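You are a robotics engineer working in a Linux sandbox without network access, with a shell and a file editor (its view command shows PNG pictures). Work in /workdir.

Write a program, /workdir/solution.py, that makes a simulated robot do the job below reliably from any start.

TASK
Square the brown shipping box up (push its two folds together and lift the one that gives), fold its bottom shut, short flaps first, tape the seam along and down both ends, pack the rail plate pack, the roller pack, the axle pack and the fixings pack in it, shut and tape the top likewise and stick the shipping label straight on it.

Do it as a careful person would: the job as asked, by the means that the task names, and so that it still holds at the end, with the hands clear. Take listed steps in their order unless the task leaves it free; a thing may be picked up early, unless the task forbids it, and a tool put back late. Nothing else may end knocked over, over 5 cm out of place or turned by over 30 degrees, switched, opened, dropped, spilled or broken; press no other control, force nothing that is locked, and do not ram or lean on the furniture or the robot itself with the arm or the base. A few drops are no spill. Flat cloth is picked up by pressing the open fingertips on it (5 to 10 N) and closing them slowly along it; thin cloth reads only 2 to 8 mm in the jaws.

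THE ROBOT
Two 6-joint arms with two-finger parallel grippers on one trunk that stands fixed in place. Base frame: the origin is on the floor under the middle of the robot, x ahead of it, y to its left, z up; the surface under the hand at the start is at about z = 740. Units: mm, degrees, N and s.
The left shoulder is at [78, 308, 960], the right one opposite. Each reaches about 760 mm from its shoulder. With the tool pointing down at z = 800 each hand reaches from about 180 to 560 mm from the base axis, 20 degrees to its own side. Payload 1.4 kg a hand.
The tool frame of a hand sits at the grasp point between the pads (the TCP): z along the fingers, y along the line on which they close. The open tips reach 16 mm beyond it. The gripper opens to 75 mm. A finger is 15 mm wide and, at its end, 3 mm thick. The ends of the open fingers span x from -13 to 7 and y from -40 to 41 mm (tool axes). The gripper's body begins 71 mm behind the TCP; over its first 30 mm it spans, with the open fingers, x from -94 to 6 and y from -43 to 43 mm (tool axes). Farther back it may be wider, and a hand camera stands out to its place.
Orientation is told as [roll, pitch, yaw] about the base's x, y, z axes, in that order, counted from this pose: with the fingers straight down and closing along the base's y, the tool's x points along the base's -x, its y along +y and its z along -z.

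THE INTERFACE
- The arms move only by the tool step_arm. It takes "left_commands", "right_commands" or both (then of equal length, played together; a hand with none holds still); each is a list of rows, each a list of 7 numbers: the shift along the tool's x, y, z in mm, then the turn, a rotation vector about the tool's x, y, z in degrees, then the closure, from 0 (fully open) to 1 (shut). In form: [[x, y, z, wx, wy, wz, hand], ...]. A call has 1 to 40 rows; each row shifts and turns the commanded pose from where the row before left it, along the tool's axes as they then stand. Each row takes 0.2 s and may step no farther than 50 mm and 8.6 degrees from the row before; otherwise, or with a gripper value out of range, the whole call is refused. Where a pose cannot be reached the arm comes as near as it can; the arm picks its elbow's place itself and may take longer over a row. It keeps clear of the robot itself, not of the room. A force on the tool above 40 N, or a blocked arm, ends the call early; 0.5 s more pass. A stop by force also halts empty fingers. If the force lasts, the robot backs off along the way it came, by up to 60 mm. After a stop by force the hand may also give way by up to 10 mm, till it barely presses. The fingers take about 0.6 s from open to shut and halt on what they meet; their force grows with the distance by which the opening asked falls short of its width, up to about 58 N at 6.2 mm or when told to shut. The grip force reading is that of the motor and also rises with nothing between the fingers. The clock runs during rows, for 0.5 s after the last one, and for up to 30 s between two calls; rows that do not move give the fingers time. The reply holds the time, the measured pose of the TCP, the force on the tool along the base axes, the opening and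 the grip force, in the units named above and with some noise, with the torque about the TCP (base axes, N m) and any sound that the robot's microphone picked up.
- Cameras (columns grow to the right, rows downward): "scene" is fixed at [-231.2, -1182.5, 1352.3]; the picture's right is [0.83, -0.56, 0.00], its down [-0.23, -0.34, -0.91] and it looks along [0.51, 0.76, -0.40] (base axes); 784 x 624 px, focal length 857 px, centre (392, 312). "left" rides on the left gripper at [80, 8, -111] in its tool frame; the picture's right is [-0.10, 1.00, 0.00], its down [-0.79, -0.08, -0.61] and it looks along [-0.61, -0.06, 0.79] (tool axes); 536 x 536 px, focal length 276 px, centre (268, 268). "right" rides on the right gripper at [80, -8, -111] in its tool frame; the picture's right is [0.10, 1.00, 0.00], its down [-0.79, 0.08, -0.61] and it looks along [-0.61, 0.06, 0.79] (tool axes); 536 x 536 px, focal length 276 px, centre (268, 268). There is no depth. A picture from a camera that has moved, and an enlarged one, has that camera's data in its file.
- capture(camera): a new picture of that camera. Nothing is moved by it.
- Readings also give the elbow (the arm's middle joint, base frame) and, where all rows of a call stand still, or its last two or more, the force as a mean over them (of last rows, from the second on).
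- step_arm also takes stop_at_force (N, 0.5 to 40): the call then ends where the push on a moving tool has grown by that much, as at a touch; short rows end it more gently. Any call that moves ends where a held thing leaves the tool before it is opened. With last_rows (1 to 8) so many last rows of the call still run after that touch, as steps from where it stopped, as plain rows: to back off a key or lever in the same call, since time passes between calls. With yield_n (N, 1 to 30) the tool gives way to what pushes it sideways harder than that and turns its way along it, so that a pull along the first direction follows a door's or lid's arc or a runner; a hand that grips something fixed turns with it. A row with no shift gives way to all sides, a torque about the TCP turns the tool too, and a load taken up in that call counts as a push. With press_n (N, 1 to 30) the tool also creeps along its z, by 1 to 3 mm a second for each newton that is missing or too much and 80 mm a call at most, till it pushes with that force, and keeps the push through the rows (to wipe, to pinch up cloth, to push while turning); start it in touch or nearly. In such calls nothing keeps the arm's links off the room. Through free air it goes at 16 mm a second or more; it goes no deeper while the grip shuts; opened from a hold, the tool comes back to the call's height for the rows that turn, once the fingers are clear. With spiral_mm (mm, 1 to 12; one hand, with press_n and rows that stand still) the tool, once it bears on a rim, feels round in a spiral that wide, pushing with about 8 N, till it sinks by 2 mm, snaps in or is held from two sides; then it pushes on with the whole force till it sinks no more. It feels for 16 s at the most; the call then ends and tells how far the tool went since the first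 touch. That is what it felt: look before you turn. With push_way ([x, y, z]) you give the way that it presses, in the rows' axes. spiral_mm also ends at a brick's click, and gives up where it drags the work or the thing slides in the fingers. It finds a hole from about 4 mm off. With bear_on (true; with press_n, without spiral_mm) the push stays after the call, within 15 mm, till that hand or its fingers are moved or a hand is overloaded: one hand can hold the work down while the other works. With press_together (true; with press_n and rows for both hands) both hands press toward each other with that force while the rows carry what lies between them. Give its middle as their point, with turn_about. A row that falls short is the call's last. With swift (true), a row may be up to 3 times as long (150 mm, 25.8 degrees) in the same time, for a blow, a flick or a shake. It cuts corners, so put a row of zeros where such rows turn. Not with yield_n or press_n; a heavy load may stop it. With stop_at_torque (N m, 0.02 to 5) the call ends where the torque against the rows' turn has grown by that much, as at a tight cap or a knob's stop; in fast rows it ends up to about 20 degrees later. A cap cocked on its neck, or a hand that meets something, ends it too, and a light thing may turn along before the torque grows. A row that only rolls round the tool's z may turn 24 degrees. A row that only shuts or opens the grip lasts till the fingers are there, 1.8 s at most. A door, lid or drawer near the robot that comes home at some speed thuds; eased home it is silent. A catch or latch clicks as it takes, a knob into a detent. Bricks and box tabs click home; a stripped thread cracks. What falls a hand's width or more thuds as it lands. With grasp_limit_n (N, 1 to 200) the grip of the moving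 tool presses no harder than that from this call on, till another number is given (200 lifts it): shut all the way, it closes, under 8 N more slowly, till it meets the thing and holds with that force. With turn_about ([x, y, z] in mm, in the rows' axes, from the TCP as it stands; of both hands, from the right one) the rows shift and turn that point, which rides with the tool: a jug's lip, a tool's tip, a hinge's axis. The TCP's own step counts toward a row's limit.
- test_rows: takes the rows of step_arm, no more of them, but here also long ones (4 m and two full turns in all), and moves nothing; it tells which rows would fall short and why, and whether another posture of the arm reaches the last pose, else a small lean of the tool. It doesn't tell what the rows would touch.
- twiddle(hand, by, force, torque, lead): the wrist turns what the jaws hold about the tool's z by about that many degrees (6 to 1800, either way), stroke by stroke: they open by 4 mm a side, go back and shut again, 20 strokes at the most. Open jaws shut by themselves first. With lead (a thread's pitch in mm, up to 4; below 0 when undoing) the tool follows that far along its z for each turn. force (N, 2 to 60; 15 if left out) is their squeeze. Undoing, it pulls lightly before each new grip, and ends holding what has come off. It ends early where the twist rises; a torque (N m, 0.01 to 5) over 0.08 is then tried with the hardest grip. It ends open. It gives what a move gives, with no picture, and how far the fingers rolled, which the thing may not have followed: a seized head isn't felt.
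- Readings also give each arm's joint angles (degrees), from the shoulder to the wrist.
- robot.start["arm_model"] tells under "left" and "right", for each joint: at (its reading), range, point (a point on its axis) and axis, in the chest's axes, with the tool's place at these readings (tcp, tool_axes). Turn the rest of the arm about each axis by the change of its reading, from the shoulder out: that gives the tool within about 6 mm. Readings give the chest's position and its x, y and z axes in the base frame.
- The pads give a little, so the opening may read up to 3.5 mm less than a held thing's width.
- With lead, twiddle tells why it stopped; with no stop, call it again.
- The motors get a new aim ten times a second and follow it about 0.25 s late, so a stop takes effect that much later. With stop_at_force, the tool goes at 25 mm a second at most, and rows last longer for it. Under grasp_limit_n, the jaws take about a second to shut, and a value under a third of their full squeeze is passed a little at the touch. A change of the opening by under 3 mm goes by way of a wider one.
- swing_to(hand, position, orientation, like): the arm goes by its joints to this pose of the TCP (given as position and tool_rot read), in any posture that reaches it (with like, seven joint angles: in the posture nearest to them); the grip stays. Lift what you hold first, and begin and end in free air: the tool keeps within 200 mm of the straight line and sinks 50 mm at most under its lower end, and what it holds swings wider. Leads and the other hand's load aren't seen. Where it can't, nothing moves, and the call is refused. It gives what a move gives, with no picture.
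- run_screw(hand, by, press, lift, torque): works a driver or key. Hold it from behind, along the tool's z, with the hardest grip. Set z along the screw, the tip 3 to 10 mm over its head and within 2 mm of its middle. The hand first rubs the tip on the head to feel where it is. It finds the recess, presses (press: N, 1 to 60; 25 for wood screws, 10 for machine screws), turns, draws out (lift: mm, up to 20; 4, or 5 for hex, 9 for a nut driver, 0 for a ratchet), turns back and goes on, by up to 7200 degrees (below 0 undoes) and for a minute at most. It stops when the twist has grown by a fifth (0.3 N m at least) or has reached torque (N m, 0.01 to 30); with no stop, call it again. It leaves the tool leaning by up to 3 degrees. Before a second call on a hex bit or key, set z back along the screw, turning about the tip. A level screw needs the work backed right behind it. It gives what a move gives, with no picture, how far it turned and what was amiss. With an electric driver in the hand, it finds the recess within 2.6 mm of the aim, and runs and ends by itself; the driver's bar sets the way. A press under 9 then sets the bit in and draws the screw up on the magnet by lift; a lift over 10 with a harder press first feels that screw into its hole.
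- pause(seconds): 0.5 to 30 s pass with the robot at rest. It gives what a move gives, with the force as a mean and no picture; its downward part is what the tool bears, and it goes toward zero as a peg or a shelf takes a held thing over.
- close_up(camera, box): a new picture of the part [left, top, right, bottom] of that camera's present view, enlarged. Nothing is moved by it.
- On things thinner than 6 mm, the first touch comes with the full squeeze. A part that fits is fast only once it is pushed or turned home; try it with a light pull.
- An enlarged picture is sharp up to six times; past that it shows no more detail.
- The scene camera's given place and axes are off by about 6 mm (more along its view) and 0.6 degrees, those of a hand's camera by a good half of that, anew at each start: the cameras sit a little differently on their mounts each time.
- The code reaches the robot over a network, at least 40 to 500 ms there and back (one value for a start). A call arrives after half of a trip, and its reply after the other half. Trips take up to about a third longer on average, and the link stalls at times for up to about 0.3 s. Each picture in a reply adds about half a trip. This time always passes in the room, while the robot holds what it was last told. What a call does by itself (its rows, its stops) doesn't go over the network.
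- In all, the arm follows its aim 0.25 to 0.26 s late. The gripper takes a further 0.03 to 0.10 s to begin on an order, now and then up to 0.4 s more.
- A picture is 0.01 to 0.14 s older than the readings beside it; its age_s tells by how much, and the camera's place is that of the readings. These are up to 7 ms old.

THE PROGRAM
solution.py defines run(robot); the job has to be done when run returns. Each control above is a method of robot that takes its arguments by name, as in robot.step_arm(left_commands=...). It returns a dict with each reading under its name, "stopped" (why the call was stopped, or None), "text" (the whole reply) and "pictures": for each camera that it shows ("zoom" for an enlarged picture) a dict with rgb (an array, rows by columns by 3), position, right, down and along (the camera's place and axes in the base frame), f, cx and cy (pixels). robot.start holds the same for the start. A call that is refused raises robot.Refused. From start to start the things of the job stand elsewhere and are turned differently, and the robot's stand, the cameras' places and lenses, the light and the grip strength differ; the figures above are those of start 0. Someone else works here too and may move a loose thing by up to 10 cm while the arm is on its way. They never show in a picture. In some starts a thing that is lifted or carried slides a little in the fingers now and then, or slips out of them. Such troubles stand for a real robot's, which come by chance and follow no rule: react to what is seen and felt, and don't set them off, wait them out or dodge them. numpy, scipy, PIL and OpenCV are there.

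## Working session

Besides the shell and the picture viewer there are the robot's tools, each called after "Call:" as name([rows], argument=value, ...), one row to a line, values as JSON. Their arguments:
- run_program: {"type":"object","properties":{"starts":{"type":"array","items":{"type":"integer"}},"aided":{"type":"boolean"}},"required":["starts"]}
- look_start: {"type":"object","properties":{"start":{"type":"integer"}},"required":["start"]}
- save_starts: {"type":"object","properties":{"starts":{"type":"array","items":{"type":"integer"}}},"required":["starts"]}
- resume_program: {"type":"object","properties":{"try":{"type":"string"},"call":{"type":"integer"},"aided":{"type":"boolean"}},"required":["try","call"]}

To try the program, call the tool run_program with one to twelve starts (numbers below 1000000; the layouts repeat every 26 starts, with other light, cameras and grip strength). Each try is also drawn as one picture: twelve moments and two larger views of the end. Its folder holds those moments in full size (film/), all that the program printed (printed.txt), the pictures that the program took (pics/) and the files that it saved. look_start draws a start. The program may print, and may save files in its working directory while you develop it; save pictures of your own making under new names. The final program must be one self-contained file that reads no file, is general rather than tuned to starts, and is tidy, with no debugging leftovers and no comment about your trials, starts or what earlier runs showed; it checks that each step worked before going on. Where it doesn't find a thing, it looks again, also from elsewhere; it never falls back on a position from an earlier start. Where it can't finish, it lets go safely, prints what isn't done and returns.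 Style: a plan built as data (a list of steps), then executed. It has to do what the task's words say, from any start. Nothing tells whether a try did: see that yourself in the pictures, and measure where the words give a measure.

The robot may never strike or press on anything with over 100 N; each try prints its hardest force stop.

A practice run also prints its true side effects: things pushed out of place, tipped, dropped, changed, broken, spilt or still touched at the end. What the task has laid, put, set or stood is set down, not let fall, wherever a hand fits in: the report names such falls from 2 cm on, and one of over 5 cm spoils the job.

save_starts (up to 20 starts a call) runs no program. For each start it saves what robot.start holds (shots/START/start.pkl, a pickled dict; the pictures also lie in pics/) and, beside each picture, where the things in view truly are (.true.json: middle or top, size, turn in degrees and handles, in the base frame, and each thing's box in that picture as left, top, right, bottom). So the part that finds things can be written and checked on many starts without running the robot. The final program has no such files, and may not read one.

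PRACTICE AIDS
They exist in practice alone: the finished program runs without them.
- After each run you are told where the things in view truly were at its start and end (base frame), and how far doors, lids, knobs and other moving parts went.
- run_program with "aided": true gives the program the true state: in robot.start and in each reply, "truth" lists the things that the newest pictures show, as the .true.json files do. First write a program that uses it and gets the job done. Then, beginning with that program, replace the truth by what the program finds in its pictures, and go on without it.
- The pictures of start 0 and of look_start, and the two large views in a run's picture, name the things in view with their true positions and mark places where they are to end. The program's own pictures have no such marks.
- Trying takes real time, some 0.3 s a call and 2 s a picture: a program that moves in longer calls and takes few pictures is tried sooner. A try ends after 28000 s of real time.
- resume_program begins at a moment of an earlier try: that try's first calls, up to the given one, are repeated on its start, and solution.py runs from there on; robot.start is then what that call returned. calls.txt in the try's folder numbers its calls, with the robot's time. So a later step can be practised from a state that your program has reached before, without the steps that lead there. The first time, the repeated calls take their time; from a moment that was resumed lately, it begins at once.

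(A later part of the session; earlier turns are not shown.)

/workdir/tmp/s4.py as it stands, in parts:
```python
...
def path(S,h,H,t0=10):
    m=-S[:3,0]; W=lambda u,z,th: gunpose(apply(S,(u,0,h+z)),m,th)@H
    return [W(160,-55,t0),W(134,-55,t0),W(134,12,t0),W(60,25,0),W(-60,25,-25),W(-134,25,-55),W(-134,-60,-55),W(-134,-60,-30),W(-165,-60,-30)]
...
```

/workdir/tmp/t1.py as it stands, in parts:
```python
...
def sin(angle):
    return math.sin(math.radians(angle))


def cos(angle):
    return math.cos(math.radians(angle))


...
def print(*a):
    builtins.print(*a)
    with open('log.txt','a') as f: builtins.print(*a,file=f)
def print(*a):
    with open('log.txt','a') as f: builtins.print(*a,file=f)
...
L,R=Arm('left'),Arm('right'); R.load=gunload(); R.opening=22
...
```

```bash
cd /workdir; for f in lib1.py fl2.py fl4.py gun2.py gun3.py; do echo "#### $f"; cat dev/$f; done; for f in exp.sh show.sh st.sh mock.py; do echo "#### $f"; cat dev/$f; done
```

```text
#### lib1.py
import pickle, time, builtins, itertools
np.set_printoptions(precision=1, suppress=True, linewidth=170)
def print(*a):
    builtins.print(*a)
    with open('log.txt','a') as f: builtins.print(*a,file=f)
def print(*a):
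    with open('log.txt','a') as f: builtins.print(*a,file=f)
I=lambda v: ','.join('%d' % round(x) for x in v)
def show(g,tag,*arms):
    pickle.dump({k:v for k,v in g.reply.items() if k!='pictures'}, open('last.pkl','wb'))
    for a in arms or g.arms: print('%.0f'%g.reply['time'],tag,a.side[0],'tip',I(g.tip(a)),'err',I(g.tip(a)-apply(g.aim[a],TIP)),'F',I(g.force(a)),'w%.0f'%g.width(a))
def snap(g,cam,box=None,tag=''):
    r = g.robot.capture(camera=cam) if box is None else g.robot.close_up(camera=cam, box=[int(v) for v in box])
    d = dict(next(iter(r['pictures'].values()))); g.n=getattr(g,'n',0)+1
    d['truth'] = g.truth = r.get('truth'); d['read'] = {k: v for k, v in g.reply.items() if k not in ('pictures', 'text', 'truth')}; d['cam'] = cam; d['tag'] = tag
    pickle.dump(d, open(f'snap{g.n:03d}.pkl', 'wb')); return d
def zoom(g, point, size, tag=''):
    if not hasattr(g,'sc'): g.sc = g.robot.start['pictures'].get('scene') or snap(g,'scene')
    p = g.sc; c = np.array([p['right'], p['down'], p['along']]) @ (np.asarray(point) - p['position'])
    u, v = c[:2] / c[2] * p['f'] + [p['cx'], p['cy']]; h = size / 2 / c[2] * p['f']; w = h * 784 / 624
    return snap(g,'scene', [max(0,u - w), max(0,v - h), min(784,u + w), min(624,v + h)], tag)
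def things(t):
    if isinstance(t, dict): t = t.get('things', t)
    return {x['name'].replace('brown shipping box ', ''): x for x in t or []}
KNOWN=('leaflet','pack','label','flap','wall','inside','brown shipping box')
def state(g, tag='',watch=()):
    t = things(g.reply.get('truth'))
    ab = {'left':'L','right':'R','front':'F','back':'B','wall':'w','bottom':'b','top':'t','flap':''}
    s = ' '.join(''.join(ab[w] for w in k.split()) + '=%d' % v['now'] for k, v in sorted(t.items(), key=lambda kv: kv[0].split()[::-1]) if 'now' in v and all(w in ab for w in k.split()) and k not in('back wall','right wall'))
    b = t.get('brown shipping box')
    print('     >>', tag, s, (I(b['centre']), b['yaw'], b['tilt']) if b else '', *[(k[-8:], I(v['centre']), v.get('yaw'), v.get('tilt')) for k,v in t.items() if 'centre' in v and (k in watch or not any(w in k for w in KNOWN))])
    return t
def tip(point, R, at=TIP): return pose(np.asarray(point, float) - R @ vec(*at), R)
CAL2={'left':vec(-1.02,0.56,0.16,1.48,2.05,1.00,12.88,0.03,4.05,0.36,-1.12,-0.00,0.18,-0.61,-6.71,-0.37,-0.28,-0.11),'right':vec(-0.51,-0.40,0.18,-7.46,0.53,1.04,-23.76,-0.66,4.20,0.08,-0.36,-0.00,-2.26,-0.47,2.15,0.12,-0.24,-0.02),}
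def rig2(robot):
    g=Rig(robot)
    for a in g.arms: a.set_errors(CAL2[a.side]); g.take_over(a)
    return g
ROOM2=STAND_BLOCKS+[TABLE_BLOCK,block(flat_pose(680,170,740,-70),(-60,-85,0),(60,60,78)),block(np.eye(4),(720,-900,0),(900,900,1050)),block(np.eye(4),(260,130,0),(540,400,775))]
def park(g,A,bl): g.travel(A,pose((330,-330*A.outward-60,980),turn(EY,-20)@TOOL_DOWN),bl)
def posture_score(arm,cases,opening=0,floor=-1e9):
    sc=99
    for T,bl,*other in cases:
        b,s=arm.shape(T,opening); d=clearances(b,bl)
        sc=min(sc,2*s,d[FINGER_COUNT:].min(),d[8:FINGER_COUNT].min()+18,2*d[4:8].min()+30)
        if other: sc=min(sc,between(b,other[0])-10)
        if sc<floor: break
    return sc
def choose(arm,make,low,high,opening=0,n=250):
    rng=np.random.default_rng(0); low,high=vec(*low),vec(*high)
    c=sorted(((posture_score(arm,make(*p),opening,-40),tuple(p)) for p in rng.uniform(low,high,(n,len(low)))),reverse=True)[:4]; out=[]
    for sc,p in c:
        sc=posture_score(arm,make(*p),opening)
        for k in range(n):
            q=np.clip(p+(high-low)*rng.normal(0,.15*(1-k/n)+.01,len(low))*(rng.random(len(low))<.6),low,high); s=posture_score(arm,make(*q),opening,sc)
            if s>sc: sc,p=s,q
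        out.append((sc,tuple(p)))
    sc,p=max(out); print('  best',arm.side,round(sc),I(p)); choose.score=sc; return p
import sys
MOCK='mock' in sys.argv[0] if sys.argv else False
_move=Rig.move
def _saving(g,*a,**k):
    try: _move(g,*a,**k)
    finally:
        with open('rigstate.txt','a') as f: builtins.print(repr((g.reply['time'],[(g.command[A].tolist(),g.aim[A].tolist(),bool(g.squeeze[A]),float(A.opening),A.load.weight,A.load.centre.tolist(),A.load.balls.tolist()) for A in g.arms])),file=f)
Rig.move=_saving
def restore(g,st):
    for A,(c,a,s,o,*l) in zip(g.arms,st[1]): g.command[A],g.aim[A],g.squeeze[A],A.opening,A.load=np.array(c),np.array(a),s,o,Load(*l)
    if MOCK:
        for A in g.arms: g.robot.T[A.side]=g.command[A]
    return g
def hzoom(g,side,point,size):
    p=next(iter(g.robot.capture(camera=side)['pictures'].values())); c = np.array([p['right'], p['down'], p['along']]) @ (np.asarray(point) - p['position'])
    u, v = c[:2] / c[2] * p['f'] + [p['cx'], p['cy']]; h = size / 2 / c[2] * p['f']
    return snap(g,side,[max(0,u-h),max(0,v-h),min(536,u+h),min(536,v+h)])
def view_pose(g,A,point,normal,bl,others,dist=300):
    MT=pose((80,-8*A.outward,-111),np.column_stack([(.1*A.outward,1,0),(-.79,.08*A.outward,-.61),(-.61,.06*A.outward,.79)]))
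    rng=np.random.default_rng(1); top=(-1e9,None)
    for i in range(3000):
        d=unit(normal+rng.normal(0,.5,3)); c=point+d*dist*rng.uniform(.8,1.5)
        R=tool_axes(-d,rng.normal(size=3))@turn(EX,-rng.uniform(18,30))@turn(EY,rng.uniform(-22,22)); T=pose(c,R)@np.linalg.inv(MT); u,_,v=np.linalg.svd(T[:3,:3]); T[:3,:3]=u@v
        sc=min(30,posture_score(A,[(T,bl,others)],A.opening))+25*(d@normal)
        if sc>top[0]: top=(sc,T)
    print('  best view',round(top[0])); return top[1]
#### fl2.py
FLAPS={'left':(180,120,82,-3.5),'right':(0,120,82,-3.5),'far':(90,85,117,0),'near':(-90,85,117,0)}
def flap_frame(S,h,name,a):
    yaw,d,w,dz=FLAPS[name]   # x outward normal, y along the hinge, z along the flap
    return S@pose((0,0,h+dz),turn(EZ,yaw))@pose((d,0,0),turn(EY,-a))
def box_blocks(S,h,ang={},skip=()):
    out=[]
    for n,(yaw,d,w,dz) in FLAPS.items():
        out.append(block(flap_frame(S,h,n,0),(0,-w-6,-h-dz),(3.5,w+6,0)))
        if n not in skip: out.append(block(flap_frame(S,h,n,ang.get(n,0)),(0,-w,0),(3.5,w,85)))
    return out
def on_flap(S,h,name,a,r,v,R,o=0):
    Fl=flap_frame(S,h,name,a); n=Fl[:3,0]
    pts=np.array([(7,3,0),(7,-3,0),(-7,3,0),(-7,-3,0)],float); d=np.min(pts@R.T@n)
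    return tip(apply(Fl,(3.5+o-d,v,r)),R)
def best(arm,make,*ranges,opening=0,other=None):
    top=None
    for par in itertools.product(*ranges):
        sc=99
        for i,(T,bl) in enumerate(make(*par)):
            b,s=arm.shape(T,opening); d=clearances(b,bl+ROOM2)
            sc=min(sc,2*s,d[FINGER_COUNT:].min(),d[8:FINGER_COUNT].min()+8,2*d[4:8].min()+16)
            if other: sc=min(sc,between(b,other[i])-10)
            if top and sc<top[0]: break
        if not top or sc>top[0]: top=(sc,par)
    print('  best',arm.side,round(top[0]),top[1]); return top[1]
def shorts2(g,S,h,hold=12,top=140):
    P={}; mid=[block(S,(-3,-200,h),(3,200,h+200))]
    for A in g.arms:
        def at(a,o,t0,t1,ty,ro,v,A=A): return on_flap(S,h,A.side,a,ramp(a,[0,60,140],[58,62,70]),v,S[:3,:3]@pointing(-A.outward*ramp(a,[0,120],[t0,t1]),ty,ro),o)
        par=best(A,lambda *p:[(at(a,o,*p),box_blocks(S,h,{A.side:a})+mid) for a,o in ((140,0),(90,0),(0,0),(0,35))],(35,50),(22,32),(0,15),(-90,-70,-50,50,70,90),(-20,0,20))
        P[A]=lambda a,o=0,at=at,par=par: at(a,o,*par)
        g.travel(A,P[A](0,40),ROOM2+box_blocks(S,h),0)
    def go(L,**k): g.move({A:[A.pressing(P[A](a,o),-flap_frame(S,h,A.side,a)[:3,0]*f) for a,o,f in L] for A in g.arms},**k)
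    go([(a,0,min(a/20,2)) for a in range(0,91,10)],rest=2); state(g); print('  off',*[I(g.tip(A)-apply(P[A](90),TIP)) for A in g.arms])
    go([(a,0,3) for a in range(100,top+1,10)],rest=2); show(g,'in'); state(g); snap(g,'scene'); print('  off',*[I(g.tip(A)-apply(P[A](top),TIP)) for A in g.arms])
    go([(top,0,5)]); g.wait(hold); state(g)
    go([(a,0,0) for a in (120,100,80,60)]+[(40,40,0)]); state(g)
def longs2(g,S,h,hold=15):
    who={g.left:'near',g.right:'far'}; P={}; K=((90,0),(0,0),(45,0),(0,35)); mid=[block(S,(-3,-200,h+60),(3,200,h+200))]; sh={'left':90,'right':90}
    for A in g.arms:
        def at(a,o,tx,t0,t1,ro,v,A=A): return on_flap(S,h,who[A],a,ramp(a,[0,60],[68,66]),-v,S[:3,:3]@pointing(-A.outward*tx,ramp(a,[0,90],[t0,t1]),ro),o)
        par=best(A,lambda *p:[(at(a,o,*p),box_blocks(S,h,dict(sh,near=max(a,25),far=max(a,25)))+mid*(a>80)) for a,o in K],(35,45),(32,42),(10,20,30),(-90,-60,-30,0,30,60,90),(0,))
        P[A]=lambda a,o=0,at=at,par=par: at(a,o,*par)
        g.travel(A,P[A](0,50),ROOM2+box_blocks(S,h,dict(left=75,right=75)),0)
    def go(L,**k): g.move({A:[A.pressing(P[A](a,o),-flap_frame(S,h,who[A],a)[:3,0]*f) for a,o,f in L] for A in g.arms},**k)
    for L in ([(0,0,0),(5,0,4),(15,0,7),(30,0,7)],[(45,0,7),(60,0,7)],[(75,0,7),(90,0,8)]):
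        go(L,rest=2); show(g,'L%d'%L[-1][0]); state(g)
    snap(g,'scene'); g.wait(hold); state(g)
    go([(70,0,0),(50,0,0),(45,30,0)]); state(g); show(g,'end')
def longs3(g,S,h,hold=8):
    who={g.left:'near',g.right:'far'}; P={}; K=((90,0),(0,0),(45,0),(0,35)); mid=[block(S,(-3,-200,h+60),(3,200,h+200))]; sh={'left':90,'right':90}
    for A in g.arms:
        def at(a,o,r,tx,t0,t1,ro,A=A): return on_flap(S,h,who[A],a,r or ramp(a,[0,60],[68,62]),0,S[:3,:3]@pointing(-A.outward*tx,ramp(a,[0,90],[t0,t1]),ro),o)
        par=best(A,lambda *p:[(at(a,o,0,*p),box_blocks(S,h,dict(sh,near=max(a,25),far=max(a,25)))+mid*(a>80)) for a,o in K],(35,45),(32,42),(10,20,30),(-90,-60,-30,0,30,60,90))
        P[A]=lambda a,o=0,r=0,at=at,par=par: at(a,o,r,*par)
    A,B=g.right,g.left; bl=ROOM2+box_blocks(S,h,dict(left=75,right=75))
    Wl=lambda o,*p: on_flap(S,h,who[B],0,-14,0,S[:3,:3]@pointing(*p),o)
    wp=best(B,lambda *p:[(Wl(o,*p),bl) for o in (0,30)],(0,20,40),(30,40,50),(-90,-60,-30,0,30,60,90)); W=lambda o: Wl(o,*wp)
    g.travel(B,W(30),bl,0); g.travel(A,P[A](0,50),bl,0); state(g)
    def F(X,a):
        Fl=flap_frame(S,h,who[X],a); return -Fl[:3,0]*ramp(a,[0,8,22,45,90],[0,5,7.5,5,6])-Fl[:3,2]*ramp(a,[0,8,30,70],[0,2.5,3,0])
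    flat=lambda f: vec(f[0],f[1],0)
    for L in ((0,4,8,15,22,30),(40,50,60),(70,80,90)):
        g.move({A:[A.pressing(P[A](a),F(A,a)) for a in L],B:[B.pressing(W(0),-flat(F(A,a))) for a in L]},speed=70,rest=2); show(g,'far%d'%L[-1],A); state(g)
    g.move({A:A.pressing(P[A](90),(0,0,-12)),B:[W(20),P[B](0,20),P[B](0)]}); state(g); snap(g,'scene')
    for L in ((4,8,15,22,30),(40,50,60),(70,80,90)):
        g.move({B:[B.pressing(P[B](a),F(B,a)) for a in L],A:[A.pressing(P[A](90),vec(0,0,-12)-.8*flat(F(B,a))) for a in L]},speed=70,rest=2); show(g,'near%d'%L[-1],B); state(g)
    g.move({X:X.pressing(P[X](90),(0,0,-9)) for X in g.arms}); g.wait(hold); state(g); snap(g,'scene')
    for f in (5,2):
        g.move({X:X.pressing(P[X](90),(0,0,-f)) for X in g.arms},rest=2); show(g,'f%d'%f); state(g)
    g.move({X:[P[X](70),P[X](50),P[X](45,30)] for X in g.arms}); state(g)
#### fl4.py
EDGES=[(vec(7,s*3,16),vec(0,s*.32,-1)) for s in (1,-1)]+[(vec(-8,s*3,16),vec(-.6,s*.2,-1)) for s in (1,-1)]
def cam_pose(S,h,name,a,u,R,off=0,L=20,r=85):
    F0=flap_frame(S,h,name,0)[:3,:3]; Fl=flap_frame(S,h,name,a); v=u*np.sign(F0[:,1]@S[:3,0])
    c=max(heading(((F0.T@R@d)[2],-(F0.T@R@d)[0])) for P,d in EDGES); b=max(a,c); n=F0@vec(cos(b),0,sin(b))
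    P=min((P for P,d in EDGES),key=lambda P:n@R@P)
    return tip(apply(Fl,(3.5,v,r))+F0@vec(sin(b),0,-cos(b))*L+off*n,R,P),n
def long_path(A,S,h,name,ang,room,other=None,ur=(-60,60)):
    def at(S,a,off,L,u,x0,y0,r0,x1,y1,dr):
        k=ramp(a,[15,90],[0,1]); return cam_pose(S,h,name,a,u,S[:3,:3]@pointing(-A.outward*(x0+k*(x1-x0)),y0+k*(y1-y0),r0+k*dr),off,L)
    K=[(a,off,L,room+box_blocks(S,h,dict(ang,**{name:a}))) for a,off,L in ((0,0,20),(90,0,20),(0,25,20),(15,0,36),(50,0,20))]
    mid=[block(S,(-A.outward*60-3,-200,h+90),(-A.outward*60+3,200,h+200))]
    def make(*p):
        for a,off,L,bl in K:
            T,n=at(S,a,off,L,*p)
            if a==0 and n[2]>sin(32): T=shifted(T,(0,0,-200*(n[2]-sin(32))-20))
            yield (T,bl+mid*(a>80))+((other,) if other is not None else ())
    par=choose(A,make,(ur[0],-10,-30,-120,0,-10,-50),(ur[1],60,50,120,55,45,50))
    return (lambda S,a,off=0: at(S,a,off,20,*par)),par[0]
def flap_pos(g,A,S,h,name):
    p=apply(inverse(flap_frame(S,h,name,0)),g.tip(A)); d=math.hypot(p[0],p[2])
    return heading((p[2],-p[0]))+math.degrees(math.asin(min(1,7/d))), d, p[1]
def fold(g,A,P,name,S,h,B,holder,fmax=14,end='bottom'):
    f=3; a=0; g.move({A:P(S,0)[0],B:holder(0*EZ)},speed=70,rest=1); S0=S; ref=g.tip(B)
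    for i in range(20):
        to=min(a+12,92); F=-P(S,min(a+6,90))[1]*f
        g.move({A:A.pressing(P(S,to)[0],F),B:holder(vec(-F[0],-F[1],0))},speed=70,rest=1)
        if not MOCK: S=S0@pose((0,S0[:3,1]@(g.tip(B)-ref),0))
        new,r,v=flap_pos(g,A,S,h,name); t=things(g.reply.get('truth')); b=t.get('brown shipping box',{})
        if MOCK: new=to
        print('  %s f%.0f a%.0f r%.0f v%.0f'%(name,f,new,r,v),'F',I(g.force(A)),'B',I(g.force(B)),'S',I(S[:2,3]),'|',[round(t[k]['now']) for k in ('back %s flap'%end,'front %s flap'%end,'back top flap') if 'now' in t.get(k,{})],I(standS(g)[:2,3]) if b else '',b.get('yaw'))
        f=min(fmax,max(2,f+ramp(new-a,[2,10,14,22],[1.5,0,0,-1.5]))); a=new
        if a>86: break
    return S,a
def longs5(g,S,h,hold=8):
    A,B=g.left,g.right; sh=dict(left=90,right=90); bl=ROOM2+box_blocks(S,h,dict(left=75,right=75))
    PA,u=long_path(A,S,h,'far',sh,ROOM2,ur=(-25,-15))
    Wl=lambda o,*p: on_flap(S,h,'near',0,-14,u,S[:3,:3]@pointing(*p),o); others=np.vstack([A.shape(PA(S,a)[0],0)[0] for a in (0,50,90)])
    wp=choose(B,lambda *p:[(Wl(o,*p),bl,others) for o in (0,30)],(-50,45,-90),(0,65,90)); W=Wl(0,*wp); W2=Wl(25,*wp)
    PB,_=long_path(B,S,h,'near',dict(sh,far=90),ROOM2,A.shape(PA(S,90)[0],0)[0],ur=(5,20))
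    g.travel(B,Wl(30,*wp),bl,0); g.travel(A,PA(S,0,25)[0],bl,0); state(g)
    S,a=fold(g,A,PA,'far',S,h,B,lambda F:B.pressing(W,F)); snap(g,'scene')
    if a<80: return
    D=PA(S,90)[0]
    g.move({A:A.pressing(D,(0,0,-16)),B:[W2,PB(S,0,20)[0]]}); state(g)
    S,a=fold(g,B,PB,'near',S,h,A,lambda F:A.pressing(D,vec(0,0,-16)+.8*F))
    P={A:PA,B:PB}
    g.move({X:X.pressing(P[X](S,90)[0],(0,0,-8)) for X in g.arms}); g.wait(hold); state(g)
    g.move({X:[P[X](S,70)[0],P[X](S,50)[0],P[X](S,45,30)[0]] for X in g.arms}); state(g)
#### gun2.py
def gunG(c,yaw):
    R=turn(EZ,yaw); return pose(vec(*c,769)-R@vec(-139,52,0),R)
def gunpose(S,u,z,th,v=0):
    x=-EZ*cos(th)-EX*sin(th); y=EX*cos(th)-EZ*sin(th)
    return S@pose((u,v,z),np.column_stack([x,y,np.cross(x,y)]))
HF=pose((-200,36,0),tool_axes((sin(25),0,-cos(25)),EY))
HR=pose((-190,36,0),tool_axes((sin(10),0,-cos(10)),-EY))
GUNBALLS=np.array([(0,0,15,13),(0,0,-15,13),(-35,15,0,28),(-80,60,0,32),(-104,85,0,32),(-128,60,0,32),(-104,35,0,32),(-230,36,0,18),(-275,36,0,18)],float)
def gunload(): return Load(4.5,apply(inverse(HR),(-115,45,0)),moved_balls(inverse(HR),GUNBALLS))
def gunblocks(G): return [block(G,(-160,-12,-29),(12,114,29)),block(G,(-290,26,-16),(-160,46,16))]
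def take_gun(g,G,bl,by=48):
    A=g.right; T=G@HF
    g.travel(A,T@pose((0,0,-70)),bl+gunblocks(G),70); g.move({A:T},rest=1); print(g.grip(A,200))
    Gs=[blend(G@pose((-190,36,0)),flat_pose(425,-535,769,40),a)@pose((190,-36,0)) for a in np.linspace(0,1,6)]; G=Gs[-1]
    g.move({A:[x@HF for x in Gs]},rest=2); g.jaws(A,70); g.move({A:G@HF@pose((0,0,-80))})
    T=G@HR; g.travel(A,T@pose((0,0,-90)),bl+gunblocks(G)); snap(g,'right'); g.move({A:T},rest=1); show(g,'on',A); state(g); print(g.grip(A,200))
    snap(g,'right'); A.load=gunload(); g.move({A:shifted(T,(0,0,110))},rest=2); show(g,'lift',A); state(g)
def standS(g):
    b=things(g.reply['truth'])['brown shipping box']; return flat_pose(*b['centre'][:2],740,b['yaw'])@pose((0,86.7,0))
def hold(g,S,h,u,f=13):
    A=g.left; R=S[:3,:3]@pointing(32,0,-90); P=lambda z: tip(apply(S,(u,0,h+7+z)),R)
    g.travel(A,P(85),ROOM2+box_blocks(S,h,dict(left=90,right=90,near=50,far=50)),52)
    g.move({A:[P(50),A.pressing(P(0),(0,0,-f))]},rest=2); show(g,'hold',A); print('  off',I(g.tip(A)-apply(P(0),TIP))); state(g)
def roll_to(g,S,L,tag,speed=60,v=0):
    A=g.right; at=inverse(HR)[:3,3]
    g.move({A:[A.pressing(gunpose(S,u,z,th,v)@HR,S[:3,:3]@(fu,0,fz),at) for u,z,th,fu,fz in L]},speed=speed,spin=20,rest=2)
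    G=inverse(S)@g.at(A)@inverse(HR); pickle.dump({k:v for k,v in g.reply.items() if k!='pictures'}, open('last.pkl','wb'))
    print('%.0f'%g.reply['time'],tag,'roller',I(G[:3,3]),'th %.0f'%heading((-G[2,0],-G[0,0])),'axis',I(G[:3,2]*57.3),'F',I(S[:3,:3].T@g.force(A))); state(g)
SHUT=dict(left=90,right=90,near=90,far=90); AJAR=dict(left=90,right=90,near=50,far=50)
def hold(g,S,h,u,f=13):
    A=g.left; R=S[:3,:3]@pointing(28,0,-90); P=lambda z: tip(apply(S,(u,0,h+3.5+z)),R)
    g.travel(A,P(75),ROOM2+box_blocks(S,h,AJAR),70); tr=g.settle(A,P(75)); g.move({A:tr@P(42)}); A.opening=44
    g.move({A:A.pressing(tr@P(0),(0,0,-f))},rest=2); show(g,'hold',A); print('  off',I(g.tip(A)-apply(P(0),TIP))); state(g)
    return tr@P(0)
#### gun3.py
def roll(g,S,L,tag,speed=50,learn=.6):
    "L: (u,z,theta,fu,fz) ; trims lateral offset and orientation"
    A=g.right; at=inverse(HR)[:3,3]; path=[]
    for u,z,th,fu,fz in L:
        D=gunpose(np.eye(4),u,z,th,g.trim[0]); F=S[:3,:3]@(fu,0,fz)
        path.append(A.pressing(S@pose(D[:3,3],from_rotvec(g.trim[1:])@D[:3,:3])@HR,F,at))
    g.move({A:path},speed=speed,spin=20,rest=1)
    G=inverse(S)@A.bent(g.at(A),F,at)@inverse(HR)
    if MOCK: G=D
    else: g.trim=np.clip(g.trim+learn*vec(-G[1,3],*to_rotvec(D[:3,:3]@G[:3,:3].T)),-15,15)
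    t=things(g.reply.get('truth')); b=t.get('brown shipping box')
    print(tag,I(G[:3,3]),'th %.0f'%heading((-G[2,0],-G[0,0])),'ax',I(G[::2,2][:2]*57.3),'F',I(S[:3,:3].T@g.force(A)+(0,0,4.5)),'trim',I(g.trim),*((I((inverse(S)@standS(g))[:2,3]),b['yaw']) if b else ()),t.get('red tape gun',{}).get('tilt'))
    return G[:3,3]
#### exp.sh
#!/bin/bash
# usage: dev/exp.sh < experiment code
cd /workdir; cat > dev/cur_exp.py; cat src/[a-c]_*.py dev/lib1.py dev/cur_exp.py > solution.py; python3 dev/mock.py
#### show.sh
#!/bin/bash
# usage: dev/show.sh COLS W  : log of the last run + montage of its pictures in tmp/m1.png
cd /workdir; d=$(ls -d runs/* | tail -1); echo $d; grep -A12 Traceback $d/printed.txt; cat $d/log.txt | sed 's/[A-Z][bt]=0 //g; s/\.0\b//g; s/  */ /g; s/\[ /[/g' | cut -c1-${3:-150}
python3 - $d ${1:-3} ${2:-400} <<'PY'
import sys,glob,pickle; sys.path.insert(0,'/workdir/dev')
from montage import montage
ps=[pickle.load(open(f,'rb')) for f in sorted(glob.glob(sys.argv[1]+'/snap*.pkl'))]
if ps: montage([p['rgb'][...,::-1].copy() for p in ps],'/workdir/tmp/m1.png',int(sys.argv[2]),int(sys.argv[3]),['%d %s'%(i+1,p['tag']) for i,p in enumerate(ps)])
PY
#### st.sh
#!/bin/bash
# usage: dev/st.sh TRY CALL -> prints "ST=(...)" the rig state at that call (for restore(g,ST))
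python3 - $1 $2 <<'P'
import sys
d='/workdir/runs/'+sys.argv[1]; t=[float(l.split()[1]) for l in open(d+'/calls.txt') if l.split()[0]==sys.argv[2]][0]
print('ST='+[l for l in open(d+'/rigstate.txt') if eval(l)[0]<=t+.11][-1])
P
#### mock.py
import sys, pickle, json, os
sys.path.insert(0,'/workdir')
import solution as S, numpy as np
from scipy.spatial.transform import Rotation
class Mock:
    class Refused(Exception): pass
    def __init__(s,n):
        s.start=pickle.load(open(f'/workdir/shots/{n}/start.pkl','rb'))
        th={}
        for c in ('scene','left','right'):
            for t in json.load(open(f'/workdir/shots/{n}/pics/000_{c}.true.json'))['things']: th[t['name']]=t
        s.start['truth']=list(th.values()); s.r=dict(s.start); s.n=0
        if os.environ.get('FROM'):
            s.r.update(pickle.load(open(os.environ['FROM'],'rb'))); s.start=dict(s.r)
        s.r['text']=''; s.r['stopped']=None; s.T={}; s.A={k:S.Arm(k) for k in S.SIDES}
        for k in S.SIDES:
            r,p,y=s.r[k+'_tool_rot']; s.T[k]=S.pose(s.r[k+'_position'],S.turn(S.EZ,y)@S.turn(S.EY,p)@S.turn(S.EX,r)@S.TOOL_DOWN)
    def step_arm(s,left_commands=None,right_commands=None,**kw):
        s.n+=1; worst={}
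        for i in range(len(left_commands or right_commands)):
            for k,rows in (('left',left_commands),('right',right_commands)):
                if rows: r=rows[i]; s.T[k]=s.T[k]@S.pose(r[:3],S.from_rotvec(r[3:6])); s.r[k+'_width']=75*(1-r[6])
            sh={k:s.A[k].shape(s.T[k],s.r[k+'_width']) for k in S.SIDES}
            for k,v in (('left',sh['left'][1]),('right',sh['right'][1]),('arms',S.between(sh['left'][0],sh['right'][0]))):
                if v<min(1,worst.get(k,(9,))[0]): worst[k]=(round(v),i,s.A[k].joints(s.T[k]).round() if k in s.A else '')
        if worst: S.print('!! call',s.n,worst)
        for k in S.SIDES:
            p=s.T[k][:3,3].copy(); p[2]+=max(0,740-S.apply(s.T[k],(-3,0,16))[2])
            s.r[k+'_position']=list(p); s.r[k+'_tool_rot']=list(Rotation.from_matrix(s.T[k][:3,:3]@S.TOOL_DOWN).as_euler('xyz',degrees=True))
        return dict(s.r)
    def pause(s,**k): return dict(s.r)
    def capture(s,camera,**k): return dict(s.r,pictures={camera:s.start['pictures'][camera]})
    close_up=capture
os.makedirs('/tmp/mock',exist_ok=True); os.chdir('/tmp/mock'); open('log.txt','w').close()
import warnings; warnings.simplefilter('ignore')
try: S.run(Mock(int(os.environ.get('S',2))))
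finally: print(''.join(l for l in open('log.txt') if '!!' in l or 'best' in l) or 'reach ok')
```

```bash
cd /workdir; for f in sq.py qt.py fl.py; do echo "#### $f"; cat dev/$f; done; echo; echo "#### cur_exp run()"; sed -n '/^def run/,$p' dev/cur_exp.py; sed -n '/^def push/,/^def /p' dev/lib0.py
```

```text
#### sq.py
def wall(g):
    t=things(g.last['truth']); return t['left wall']['now'] if 'left wall' in t else t['right wall']['now'] if 'right wall' in t else 180-t['back wall']['now']
def boxF(g):
    b=things(g.last['truth'])['brown shipping box']; return flat_pose(*b['centre'][:2],740,b['yaw'])

def shift_pack(g,name,to,yaw):
    t=things(g.last['truth'])[name]; x,y,z=t['centre']; a=wrap(t['yaw'],180)
    g.move(left=[D(x,y,840,a),D(x,y,763,a)],lg=0); g.move(lg=1,grasp_limit_n=15)
    g.move(left=[D(x,y,840,a),D(*to,840,yaw),D(*to,764,yaw)]); g.move(lg=0,grasp_limit_n=200); g.move(left=D(*to,860,yaw))
def square(g,lean=.35):
    F=boxF(g); Q=F[:3,:3]
    P=lambda u,v,z: apply(F,(u,v,z))
    RL=Q@tool_axes((sin(35),0.2,-cos(35)),(-1,0,0)); RR=Q@tool_axes((0,lean,-1),(-1,0,0))
    g.move(left=tip(P(-150,0,70),RL),right=tip(P(312,0,70),RR),lg=1,rg=1)
    g.move(left=tip(P(-150,0,-12),RL),right=tip(P(312,0,-12),RR),speed=60)
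    zl=apply(g.at('left'),(-3,0,16))[2]-740; zr=apply(g.at('right'),(-3,0,16))[2]-740
    g.move(left=tip(P(-132,0,zl+3),RL),right=tip(P(312,0,zr+1),RR),speed=60)
    def L(f): return push('left',tip(P(-132,0,zl),RL),Q@(f*.8,0,-8))
    def R(a,f): return push('right',tip(P(116+170*cos(a),0,zr+170*sin(a)-np.interp(a,[20,70],[0,18])),RR),Q@(-f,0,0))
    for f in (0,12): g.move(left=L(f),right=R(0,f),speed=60)
    for f in (14,18,22,26):
        g.move(left=L(f),right=R(8,f),speed=60,tag='f%d'%f); state(g)
        if wall(g)>4: break
    else: print('not opened')
    ff=lambda a: np.interp(a,[0,15,30,50,70],[f,f*.9,11,6,3]); A=np.arange(10,75,5)
    g.move(left=[L(ff(a)) for a in A],right=[R(a,ff(a)) for a in A],speed=80); state(g)
    g.move(right=[R(a,0) for a in range(70,0,-5)],speed=60); state(g)
    g.move(left=[shifted(g.aim['left'],Q@(-30,0,30)),shifted(g.aim['left'],Q@(-40,0,80))],right=shifted(g.aim['right'],Q@(20,0,50))); state(g)
def bend(g,plan,tl=58,lean=.35):
    F=boxF(g); Q=F[:3,:3]; a0=wall(g)
    P=lambda u,v,z: apply(F,(u,v,z))
    RL=Q@tool_axes((sin(tl),0.3,-cos(tl)),(-1,0,0)); RR=Q@tool_axes((0,lean,-1),(-1,0,0))
    R=lambda a,o=0,up=0: push('right',tip(P(110+o+170*cos(a),0,170*sin(a)-20),RR),Q@(-(up and np.interp(a,[10,20,30,60],[0,12,11,2])),0,0))
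    g.move(left=[tip(P(-150,0,70),RL),tip(P(-142,0,30),RL),tip(P(-142,0,-10),RL)],right=[R(a0,40),R(a0,20),R(a0)],lg=1,rg=1,speed=100,tag='back')
    out=[]
    for a1 in plan:
        if a1<0: g.last=g.robot.pause(seconds=-a1)
        else:
            A=np.linspace(a0,a1,int(abs(a1-a0)/5)+2)[1:]; up=a1>a0 and a1<85; a0=a1
            g.move(right=[R(a,0,up) for a in A],speed=80,rest=2)
        out.append('%d:%.1f'%(a1,wall(g)))
    print(*out)
def overbend(g,top=135,hold=25,lean=.2):
    F=boxF(g); Q=F[:3,:3]; a0=wall(g)
    P=lambda u,v,z: apply(F,(u,v,z))
    RL=Q@tool_axes((sin(42),0.15,-cos(42)),(-1,0,0))
    def R(a,o=0,dn=0):
        t=np.interp(a,[50,100],[20,0]); RR=Q@tool_axes((-sin(t),0,-cos(t)),(0,-1,0))
        return tip(P(124+o+170*cos(a),0,4+170*sin(a)-dn),RR,(-26,0,-4))
    g.move(left=[tip(P(-160,0,70),RL),tip(P(-140,0,30),RL),tip(P(-140,0,-4),RL)],right=[R(a0,60,-30),R(a0,25),R(a0,10)],lg=1,rg=.2,speed=100,tag='back')
    g.move(right=[R(a,-12,np.interp(a,[70,100],[5,18])) for a in np.linspace(a0,100,8)],speed=80,tag='100'); state(g); g.snap('scene')
    g.move(left=[tip(P(-160,0,25),RL),tip(P(-270,0,90),RL)]); state(g)
    g.move(right=[R(a,-8,18) for a in np.linspace(100,top,6)],speed=80,tag='top'); state(g); g.snap('scene')
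    g.last=g.robot.pause(seconds=hold); state(g)
    g.move(right=[R(a,0,0) for a in np.linspace(top,70,10)]+[R(70,30,-30)],speed=80); state(g); g.snap('scene')
#### qt.py
def clamp(side,C,beta,gam,cam,out=0,off=(0,0)):
    # C: frame at the box centre, x along the box to the right, y forward, z up
    s=-1 if side=='left' else 1
    d=vec(0,cos(gam),-sin(gam)); along=-s*EX*cos(beta)+d*sin(beta)
    x=cam*unit(-s*EX*sin(beta)-d*cos(beta))
    R=np.column_stack([x,np.cross(along,x),along])
    return C@pose(vec(s*(124+out),*off)-R@vec(6*cam,0,16),R)
def quarter(g,x,y,yaw,z0,z1,par=(30,20,1),f=4.5,dx=0,top=178):
    C=lambda a,z: flat_pose(x,y,740+z,yaw)@pose((0,dx*a/90,0),turn(EX,-a)); Q=turn(EZ,yaw)
    RL=Q@tool_axes((cos(38),.2,-sin(38)),(-1,0,0))
    def both(L): return dict(left=[push('left',tip(apply(C(a,z),(-124-o,0,0)),RL),Q@(n,0,0)) for a,z,o,n in L],right=[push('right',clamp('right',C(a,z),*par,o),Q@(-n,0,0)) for a,z,o,n in L])
    g.move(**both([(0,z0+90,40,0),(0,z0,40,0)]),lg=1,rg=0,tag='near')
    g.move(**both([(0,z0,0,0),(0,z0,0,f)]),speed=60,rest=2,tag='clamp'); state(g); g.snap('scene')
    for A in ((0,),(15,30),(45,60),(75,90)):
        g.move(**both([(a,top,0,f) for a in A]),speed=100,spin=25,tag='turned'); state(g)
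    g.snap('scene')
    g.move(**both([(90,z1-4,0,f)]),speed=60,tag='down')
    g.move(**both([(90,z1-4,0,0),(90,z1-4,50,0)]),speed=60); state(g); g.snap('scene')
def standC(g,sign=1):
    b=things(g.last['truth'])['brown shipping box']; a=wall(g)
    return flat_pose(*b['centre'],b['yaw'])@pose((85*cos(a),86*sign,0))
#### fl.py
def shortpose(side,S,h,th,beta,gam,r=62,o=0):
    s=-1 if side=='left' else 1
    R=clamp(side,S,beta,gam,-1)[:3,:3]
    return tip(apply(S,(s*(120-r*sin(th)+(3+o)*cos(th)),0,h+r*cos(th)+(3+o)*sin(th))),R,(2,0,16))
def shorts(g,S,h,plan):
    par={s:pick(s,lambda b0,b1,ga:[shortpose(s,S,h,t,np.interp(t,[0,120],[b0,b1]),ga,o=o) for t,o in ((0,35),(0,0),(60,0),(140,0))],(20,30,40),(52,60),(60,75,90),opening=45) for s in SIDES}
    go=lambda L,**k: g.move(**{s:[shortpose(s,S,h,t,np.interp(t,[0,120],par[s][:2]),par[s][2],o=o) for t,o in L] for s in SIDES},**k)
    swing(g,**{s:shortpose(s,S,h,0,par[s][0],par[s][2],o=45) for s in SIDES},lg=.4,rg=.4); a0=0
    for a1 in plan:
        if a1<0: g.last=g.robot.pause(seconds=-a1)
        else:
            A=np.linspace(a0,a1,int(abs(a1-a0)/10)+2); a0=a1
            go([(a,0) for a in A],speed=100,rest=1)
        state(g,a1)
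        if a1 in(95,145): g.snap('scene')
    go([(0,35)]); g.snap('scene')
def carry(g,A,B,z=135,par=(30,22,1),f=8):
    RL=lambda S: S[:3,:3]@tool_axes((cos(45),.2,-sin(45)),(-1,0,0))
    def both(L):
        out=dict(left=[],right=[])
        for t,dz,o,n in L:
            S=blend(A,B,t); Q=S[:3,:3]; C=S@pose((0,0,z+dz))
            out['left'].append(push('left',tip(apply(C,(-124-o,0,0)),RL(S)),Q@(n,0,0)))
            out['right'].append(push('right',clamp('right',C,35,60,1,o),Q@(-n,0,0)))
        return out
    swing(g,**both([(0,60,50,0),(0,0,40,0)]),lg=1,rg=0,tag='near')
    g.move(**both([(0,0,0,0),(0,0,0,f)]),speed=60,rest=2,tag='clamp'); state(g)
    g.move(**both([(t,25,0,f) for t in np.linspace(0,1,5)]+[(1,-3,0,f)]),speed=80,spin=20); state(g)
    g.move(**both([(1,-3,0,0),(1,0,50,0),(1,90,50,0)]),speed=80); state(g)
def longpose(side,S,h,th,r=66,o=0,u=32,beta=60):
    s=-1 if side=='left' else 1; k=s
    R=S[:3,:3]@tool_axes((-s*cos(beta),0.45 if k>0 else .1,-sin(beta)),(-1,0,0))
    return tip(apply(S,(s*u,k*(85-r*sin(th)+(3+o)*cos(th)),h+r*cos(th)+(3+o)*sin(th))),R,((7 if k>0 else -18)*max(0,cos(th)),0,16))
def longs(g,S,h,plan):
    go=lambda L,**k: g.move(**{s:[longpose(s,S,h,t,o=o,r=r) for t,o,r in L] for s in SIDES},**k)
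    swing(g,**{s:shifted(longpose(s,S,h,0,o=40),S[:3,0]*(-130 if s=='left' else 130)) for s in SIDES},lg=1,rg=1); a0=0
    go([(0,40,66)],tag='side'); g.snap('scene')
    for a1 in plan:
        if a1<0: g.last=g.robot.pause(seconds=-a1)
        else:
            A=np.linspace(a0,a1,int(abs(a1-a0)/10)+2); a0=a1
            go([(a,0,66) for a in A],speed=100,rest=1,tag='L%d'%a1 if a1>80 else '')
        state(g,a1)
        if a1 in(95,120): g.snap('scene')
    go([(10,30,110)]); g.snap('scene')

#### cur_exp run()
def run(robot):
    g=restore(rig2(robot),ST); S=flat_pose(404.2,-106,740,-76); h=186.5; g.trim=vec(3,0,1,1); top=h+15.5
    A=g.left; bl=ROOM2+box_blocks(S,h,SHUT); g.travel(A,view_pose(g,A,apply(S,(-123,0,h-25)),S[:3,:3]@unit((-1,.8,0)),bl,np.vstack([g.right.shape(gunpose(S,*p)@HR)[0] for p in ((-135,140,-55),(-140,140,-20),(-230,190,-30))])),bl); see=lambda: hzoom(g,'left',apply(S,(-123,0,h-25)),170); see()
    for t in (-45,-38,-30,-20):
        roll(g,S,[(-135.5-max(0,-12-11.5*cos(90+t)+26*sin(90+t)),140,t,.5,0)],'cut'); see()
    roll(g,S,[(-180,140,-20,0,0)],'away'); see()
    roll(g,S,[(-230,190,-30,0,0)],'away'); see(); g.wait(10); see()
def push(side,T,F,at=(-3,0,16)):
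    q=solve_arm(side,T)[0]
    return arm_frames(side,q+np.degrees(joint_torques(side,q,at,np.asarray(F,float))/KP))[0]
def jl(g,s):
```

```bash
cd /workdir; for d in runs/03[0-9]* runs/04*; do echo "$d $(stat -c %y $d/calls.txt | cut -c12-19) calls $(wc -l < $d/calls.txt) simt $(tail -1 $d/calls.txt | awk '{print $2}')"; done; ls runs/044_start2; tail -30 runs/044_start2/printed.txt | cut -c1-250; grep '>>' runs/040_start2/log.txt | tail -3
```

```text
runs/030_start2 00:00:00 calls 109 simt 526.7
runs/031_start12 00:00:00 calls 95 simt 188.3
runs/031_start15 00:00:00 calls 95 simt 194.7
runs/031_start2 00:00:00 calls 95 simt 183.6
runs/032_start2 00:00:00 calls 114 simt 551.2
runs/033_start2 00:00:00 calls 133 simt 599.6
runs/034_start2 00:00:00 calls 140 simt 605.5
runs/035_start2 00:00:00 calls 133 simt 599.9
runs/036_start2 00:00:00 calls 129 simt 577.9
runs/037_start2 00:00:00 calls 134 simt 573.1
runs/038_start2 00:00:00 calls 131 simt 562.2
runs/039_start2 00:00:00 calls 135 simt 579.3
runs/040_start2 00:00:00 calls 159 simt 644.5
runs/041_start2 00:00:00 calls 209 simt 704.9
runs/042_start2 00:00:00 calls 254 simt 744.0
runs/043_start2 00:00:00 calls 182 simt 681.0
runs/044_start2 00:00:00 calls 205 simt 711.2
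calls.txt
film
film.png
log.txt
pics
printed.txt
rigstate.txt
snap001.pkl
snap002.pkl
snap003.pkl
snap004.pkl
snap005.pkl
snap006.pkl
snap007.pkl
snap008.pkl
solution.py
     >>  Bb=90 Fb=90 Lb=92 Rb=91 Bt=1 Ft=0 Lt=0 Rt=0 Lw=87 ('318,-108,876', -78.0, 90) ('tape gun', '450,-299,1015', 93.0, 92)
     >>  Bb=90 Fb=90 Lb=92 Rb=91 Bt=1 Ft=0 Lt=0 Rt=0 Lw=87 ('318,-108,876', -78.0, 90) ('tape gun', '447,-300,1052', 99.0, 90)
     >>  Bb=90 Fb=90 Lb=92 Rb=91 Bt=1 Ft=0 Lt=0 Rt=0 Lw=87 ('318,-108,876', -78.0, 90) ('tape gun', '418,-266,1038', -134.0, 83)
```

View /workdir/start0/pics/000_scene.png

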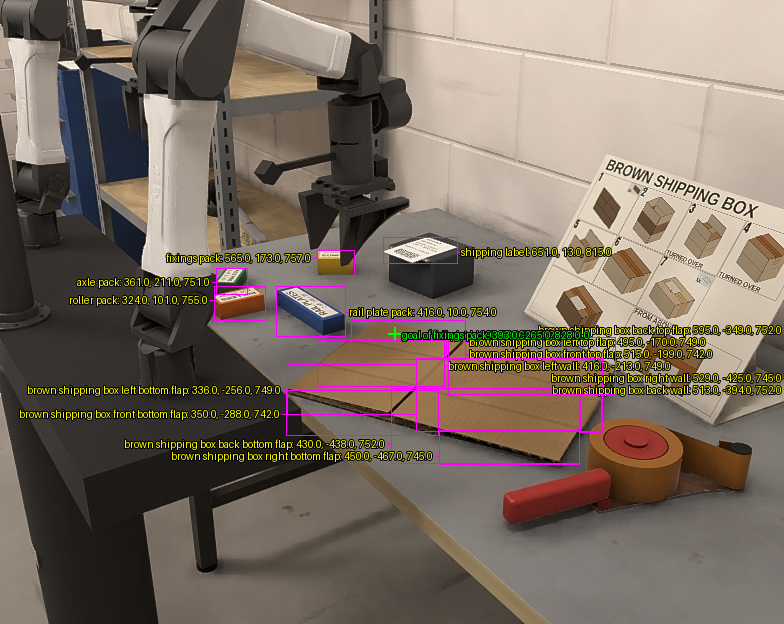

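```bash
cd /workdir; for r in 022_start2 023_start2 027_start2; do echo == $r; sed 's/[A-Z][bt]=0 //g; s/\.0\b//g; s/  */ /g; s/\[ /[/g' runs/$r/log.txt | cut -c1-135 | head -42; done; ls runs | tr '\n' ' '; python3 - <<'E'
import json
t=json.load(open('/workdir/shots/2/pics/000_scene.true.json'))
print(t.keys())
for x in t['things']:
    if 'pack' in x['name'] or 'label' in x['name'] or 'gun' in x['name'] or x['name']=='brown shipping box' or 'inside' in x['name']: print({k:v for k,v in x.items() if k!='box'})
E
```

```text
== 022_start2
 STOPPED back stopped in row 9 (left hand): the force on the tool passed its limit at 40 N (the readings are from after the stop); the 
36 back l at 388,16,769 err 0,0,0 F -1,1,-1 w0
36 back r at 484,-404,775 err 0,0,0 F 0,0,1 w0
41 r at 456,-268,905 err 8,-10,4 F 0,-2,1 w0
49 r at 454,-256,908 err 8,-10,5 F 0,-2,3 w0
50 r at 449,-241,909 err 6,-8,5 F 1,-2,2 w0
100 r at 440,-180,912 err 10,2,19 F -2,0,6 w0
120 r at 432,-180,893 err 8,-24,11 F 0,-5,4 w0
136 r at 431,-180,893 err 7,-23,11 F 0,-5,4 w0
152 r at 432,-179,892 err 8,-23,11 F 2,-4,4 w0
173 r at 433,-179,892 err 9,-23,11 F 0,-5,5 w0
235 r at 433,-179,891 err 9,-22,10 F 1,-4,3 w0
80:78 20:19.3 84:82.6 92:88.6 20:25.3 84:84.2 100:98.1 -30:98.4 20:40.9 110:110.6 -10:111 20:51.8 120:113.4 -5:113.6 20:57.4 120:113.9 
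== 023_start2
306 back l at 408,30,762 err -2,0,15 F -4,4,10 w0
306 back r at 394,-348,886 err -1,-1,-3 F 1,0,1 w60
308 100 r at 396,-233,889 err -5,-5,0 F 1,-1,1 w60
 >> Ft=1 Bw=78 Lw=102 Rw=102 ([410, -101, 742], -94, 0)
 >> Ft=1 Bw=78 Lw=101 Rw=101 ([410, -101, 742], -94, 0)
313 top r at 401,-147,843 err -5,-6,1 F -3,-4,0 w60
 >> Ft=1 Bw=51 Lw=128 Rw=128 ([409, -74, 742], -98, 0)
 >> Ft=1 Bw=51 Lw=128 Rw=128 ([409, -73, 742], -98, 0)
 >> Bw=98 Lw=81 Rw=81 ([409, -73, 742], -98, 0)
== 027_start2
348 near l at 426,91,836 err 2,1,4 F 1,0,-1 w0
348 near r at 378,-263,828 err 1,1,3 F -1,0,3 w75
351 clamp l at 417,44,839 err 11,17,-8 F 1,6,-1 w0
351 clamp r at 378,-219,829 err 6,-8,2 F -2,-6,-2 w75
 >> Ft=1 Bw=89 Lw=90 Rw=90 ([405, -89, 742], -99, 0)
353 turned l at 416,45,942 err 12,18,-15 F 2,7,-2 w0
353 turned r at 378,-219,939 err 6,-7,0 F -1,-4,-2 w75
 >> Ft=1 Bw=90 Lw=89 Rw=89 ([404, -89, 846], -99, 1)
355 turned l at 415,45,942 err 10,17,-15 F 1,4,-2 w0
355 turned r at 378,-218,946 err 2,-6,3 F 0,-6,-1 w75
 >> Bw=87 Lw=92 Rw=92 ([360, -84, 850], -101, 29)
357 turned l at 414,43,942 err 10,16,-15 F 1,6,-2 w0
357 turned r at 383,-219,945 err 2,-6,1 F 0,-6,-1 w75
 >> Bw=83 Lw=96 Rw=96 ([324, -78, 874], -103, 59)
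359 turned l at 414,43,942 err 10,16,-15 F 0,4,-1 w0
359 turned r at 386,-220,945 err 0,-7,1 F -2,-4,0 w75
 >> Bw=81 Lw=98 Rw=98 ([305, -74, 914], -107, 88)
361 down l at 421,43,894 err 15,16,5 F 1,6,4 w0
361 down r at 393,-219,897 err 7,-5,22 F -2,-7,4 w75
 >> Bt=1 Bw=83 Lw=97 Rw=97 ([309, -72, 876], -107, 90)
[394.3 -87.2 876. ]
003_start0 004_start0 005_start10 006_start4 007_start10 008_start10 009_start2 010_start10 011_start10 012_start10 013_start10 014_start10 015_start10 016_start10 017_start10 018_start13 019_start10 020_start10 021_start2 022_start2 023_start2 024_start2 025_start2 026_start2 027_start2 028_start2 029_start2 030_start2 031_start12 031_start15 031_start2 032_start2 033_start2 034_start2 035_start2 036_start2 037_start2 038_start2 039_start2 040_start2 041_start2 042_start2 043_start2 044_start2 dict_keys(['time_s', 'things'])
{'name': 'brown shipping box', 'centre': [428.0, -150.0, 742.0], 'size': [240.0, 101.0, 4.0], 'yaw': -75.0, 'tilt': 0, 'foot_top_z': [740.0, 743.0]}
{'name': 'rail plate pack', 'centre': [421.0, 72.0, 754.0], 'size': [155.0, 43.0, 28.0], 'yaw': 174.0, 'tilt': 0, 'foot_top_z': [740.0, 768.0]}
{'name': 'brown shipping box inside', 'top': [385.0, -162.0, 828.0], 'size': [228.0, 158.0], 'yaw': -75.0}
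{'name': 'roller pack', 'centre': [397.0, 161.0, 755.0], 'size': [82.0, 44.0, 30.0], 'yaw': 19.0, 'tilt': 0, 'foot_top_z': [740.0, 770.0]}
{'name': 'axle pack', 'centre': [502.0, 164.0, 751.0], 'size': [74.0, 40.0, 22.0], 'yaw': 88.0, 'tilt': 0, 'foot_top_z': [740.0, 762.0]}
{'name': 'fixings pack', 'centre': [419.0, 299.0, 757.0], 'size': [70.0, 46.0, 34.0], 'yaw': 63.0, 'tilt': 0, 'foot_top_z': [740.0, 774.0]}
{'name': 'shipping label', 'centre': [655.0, 160.0, 815.0], 'size': [76.0, 114.0, 0.0], 'yaw': -70.0, 'tilt': 0, 'foot_top_z': [814.0, 816.0]}
```

```bash
cd /workdir; cat > dev/truth.py <<'E'
import json, pickle, numpy as np
EDGE=[246,255,270,208,185,215,323,223,196,262,204,350,200,300,312,370,273,330,177,300,280,300,246,170,262,204]
def truth(n):
    th={}
    for c in ('scene','left','right'):
        for t in json.load(open(f'/workdir/shots/{n}/pics/000_{c}.true.json'))['things']: th[t['name']]=t
    return th
def start(n): return pickle.load(open(f'/workdir/shots/{n}/start.pkl','rb'))
E
cat > tmp/map.py <<'E'
import sys; sys.path.insert(0,'/workdir/dev')
from truth import *; import cv2
k=.2; W,H=250,170; out=np.full((H*5,W*6,3),255,np.uint8)
for n in range(26):
    im=out[n//6*H:n//6*H+H,n%6*W:n%6*W+W]; t=truth(n)
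    P=lambda x,y:(int((480-y)*k),int((900-x)*k))
    def rect(c,yaw,x0,x1,y0,y1,col):
        a=np.radians(yaw); R=np.array([[np.cos(a),-np.sin(a)],[np.sin(a),np.cos(a)]])
        cv2.fillPoly(im,[np.array([P(*(c[:2]+R@p)) for p in np.array([(x0,y0),(x1,y0),(x1,y1),(x0,y1)])])],col)
    for y in (-300,0,300): cv2.line(im,P(60,y),P(900,y),(220,220,220))
    for y in (-300,300): cv2.circle(im,P(60,y),int(490*k),(200,200,255))
    cv2.line(im,P(EDGE[n],480),P(EDGE[n],-770),(0,0,0))
    b=t['brown shipping box']; rect(np.array(b['centre']),b['yaw'],-121,290,-136,136,(90,140,190))
    for nm,col in (('rail plate pack',(200,80,0)),('roller pack',(0,100,255)),('axle pack',(0,130,0)),('fixings pack',(0,210,230))):
        if nm in t: p=t[nm]; l,w=p['size'][:2]; rect(np.array(p['centre']),p['yaw'],-l/2,l/2,-w/2,w/2,col)
    if 'shipping label' in t: p=t['shipping label']; rect(np.array(p['centre']),p['yaw'],-60,60,-33,85,(40,40,40)); rect(np.array(p['centre']),p['yaw'],-38,38,-57,57,(200,200,200))
    if 'red tape gun' in t: p=t['red tape gun']; rect(np.array(p['centre']),p['yaw'],-153,0,-26,-6,(0,0,255)); rect(np.array(p['centre']),p['yaw'],-20,153,-62,62,(0,0,255))
    cv2.putText(im,str(n),(3,15),0,.5,(0,0,0)); cv2.rectangle(im,(0,0),(W-1,H-1),(0,0,0))
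cv2.imwrite('/workdir/tmp/map.png',out)
E
python3 tmp/map.py
```

```text
Traceback (most recent call last):
  File "/workdir/tmp/map.py", line 13, in <module>
    b=t['brown shipping box']; rect(np.array(b['centre']),b['yaw'],-121,290,-136,136,(90,140,190))
      ~^^^^^^^^^^^^^^^^^^^^^^
KeyError: 'brown shipping box'
```

View /workdir/tmp/map.png

```text
The path /workdir/tmp/map.png does not exist. Please provide a valid path.
```

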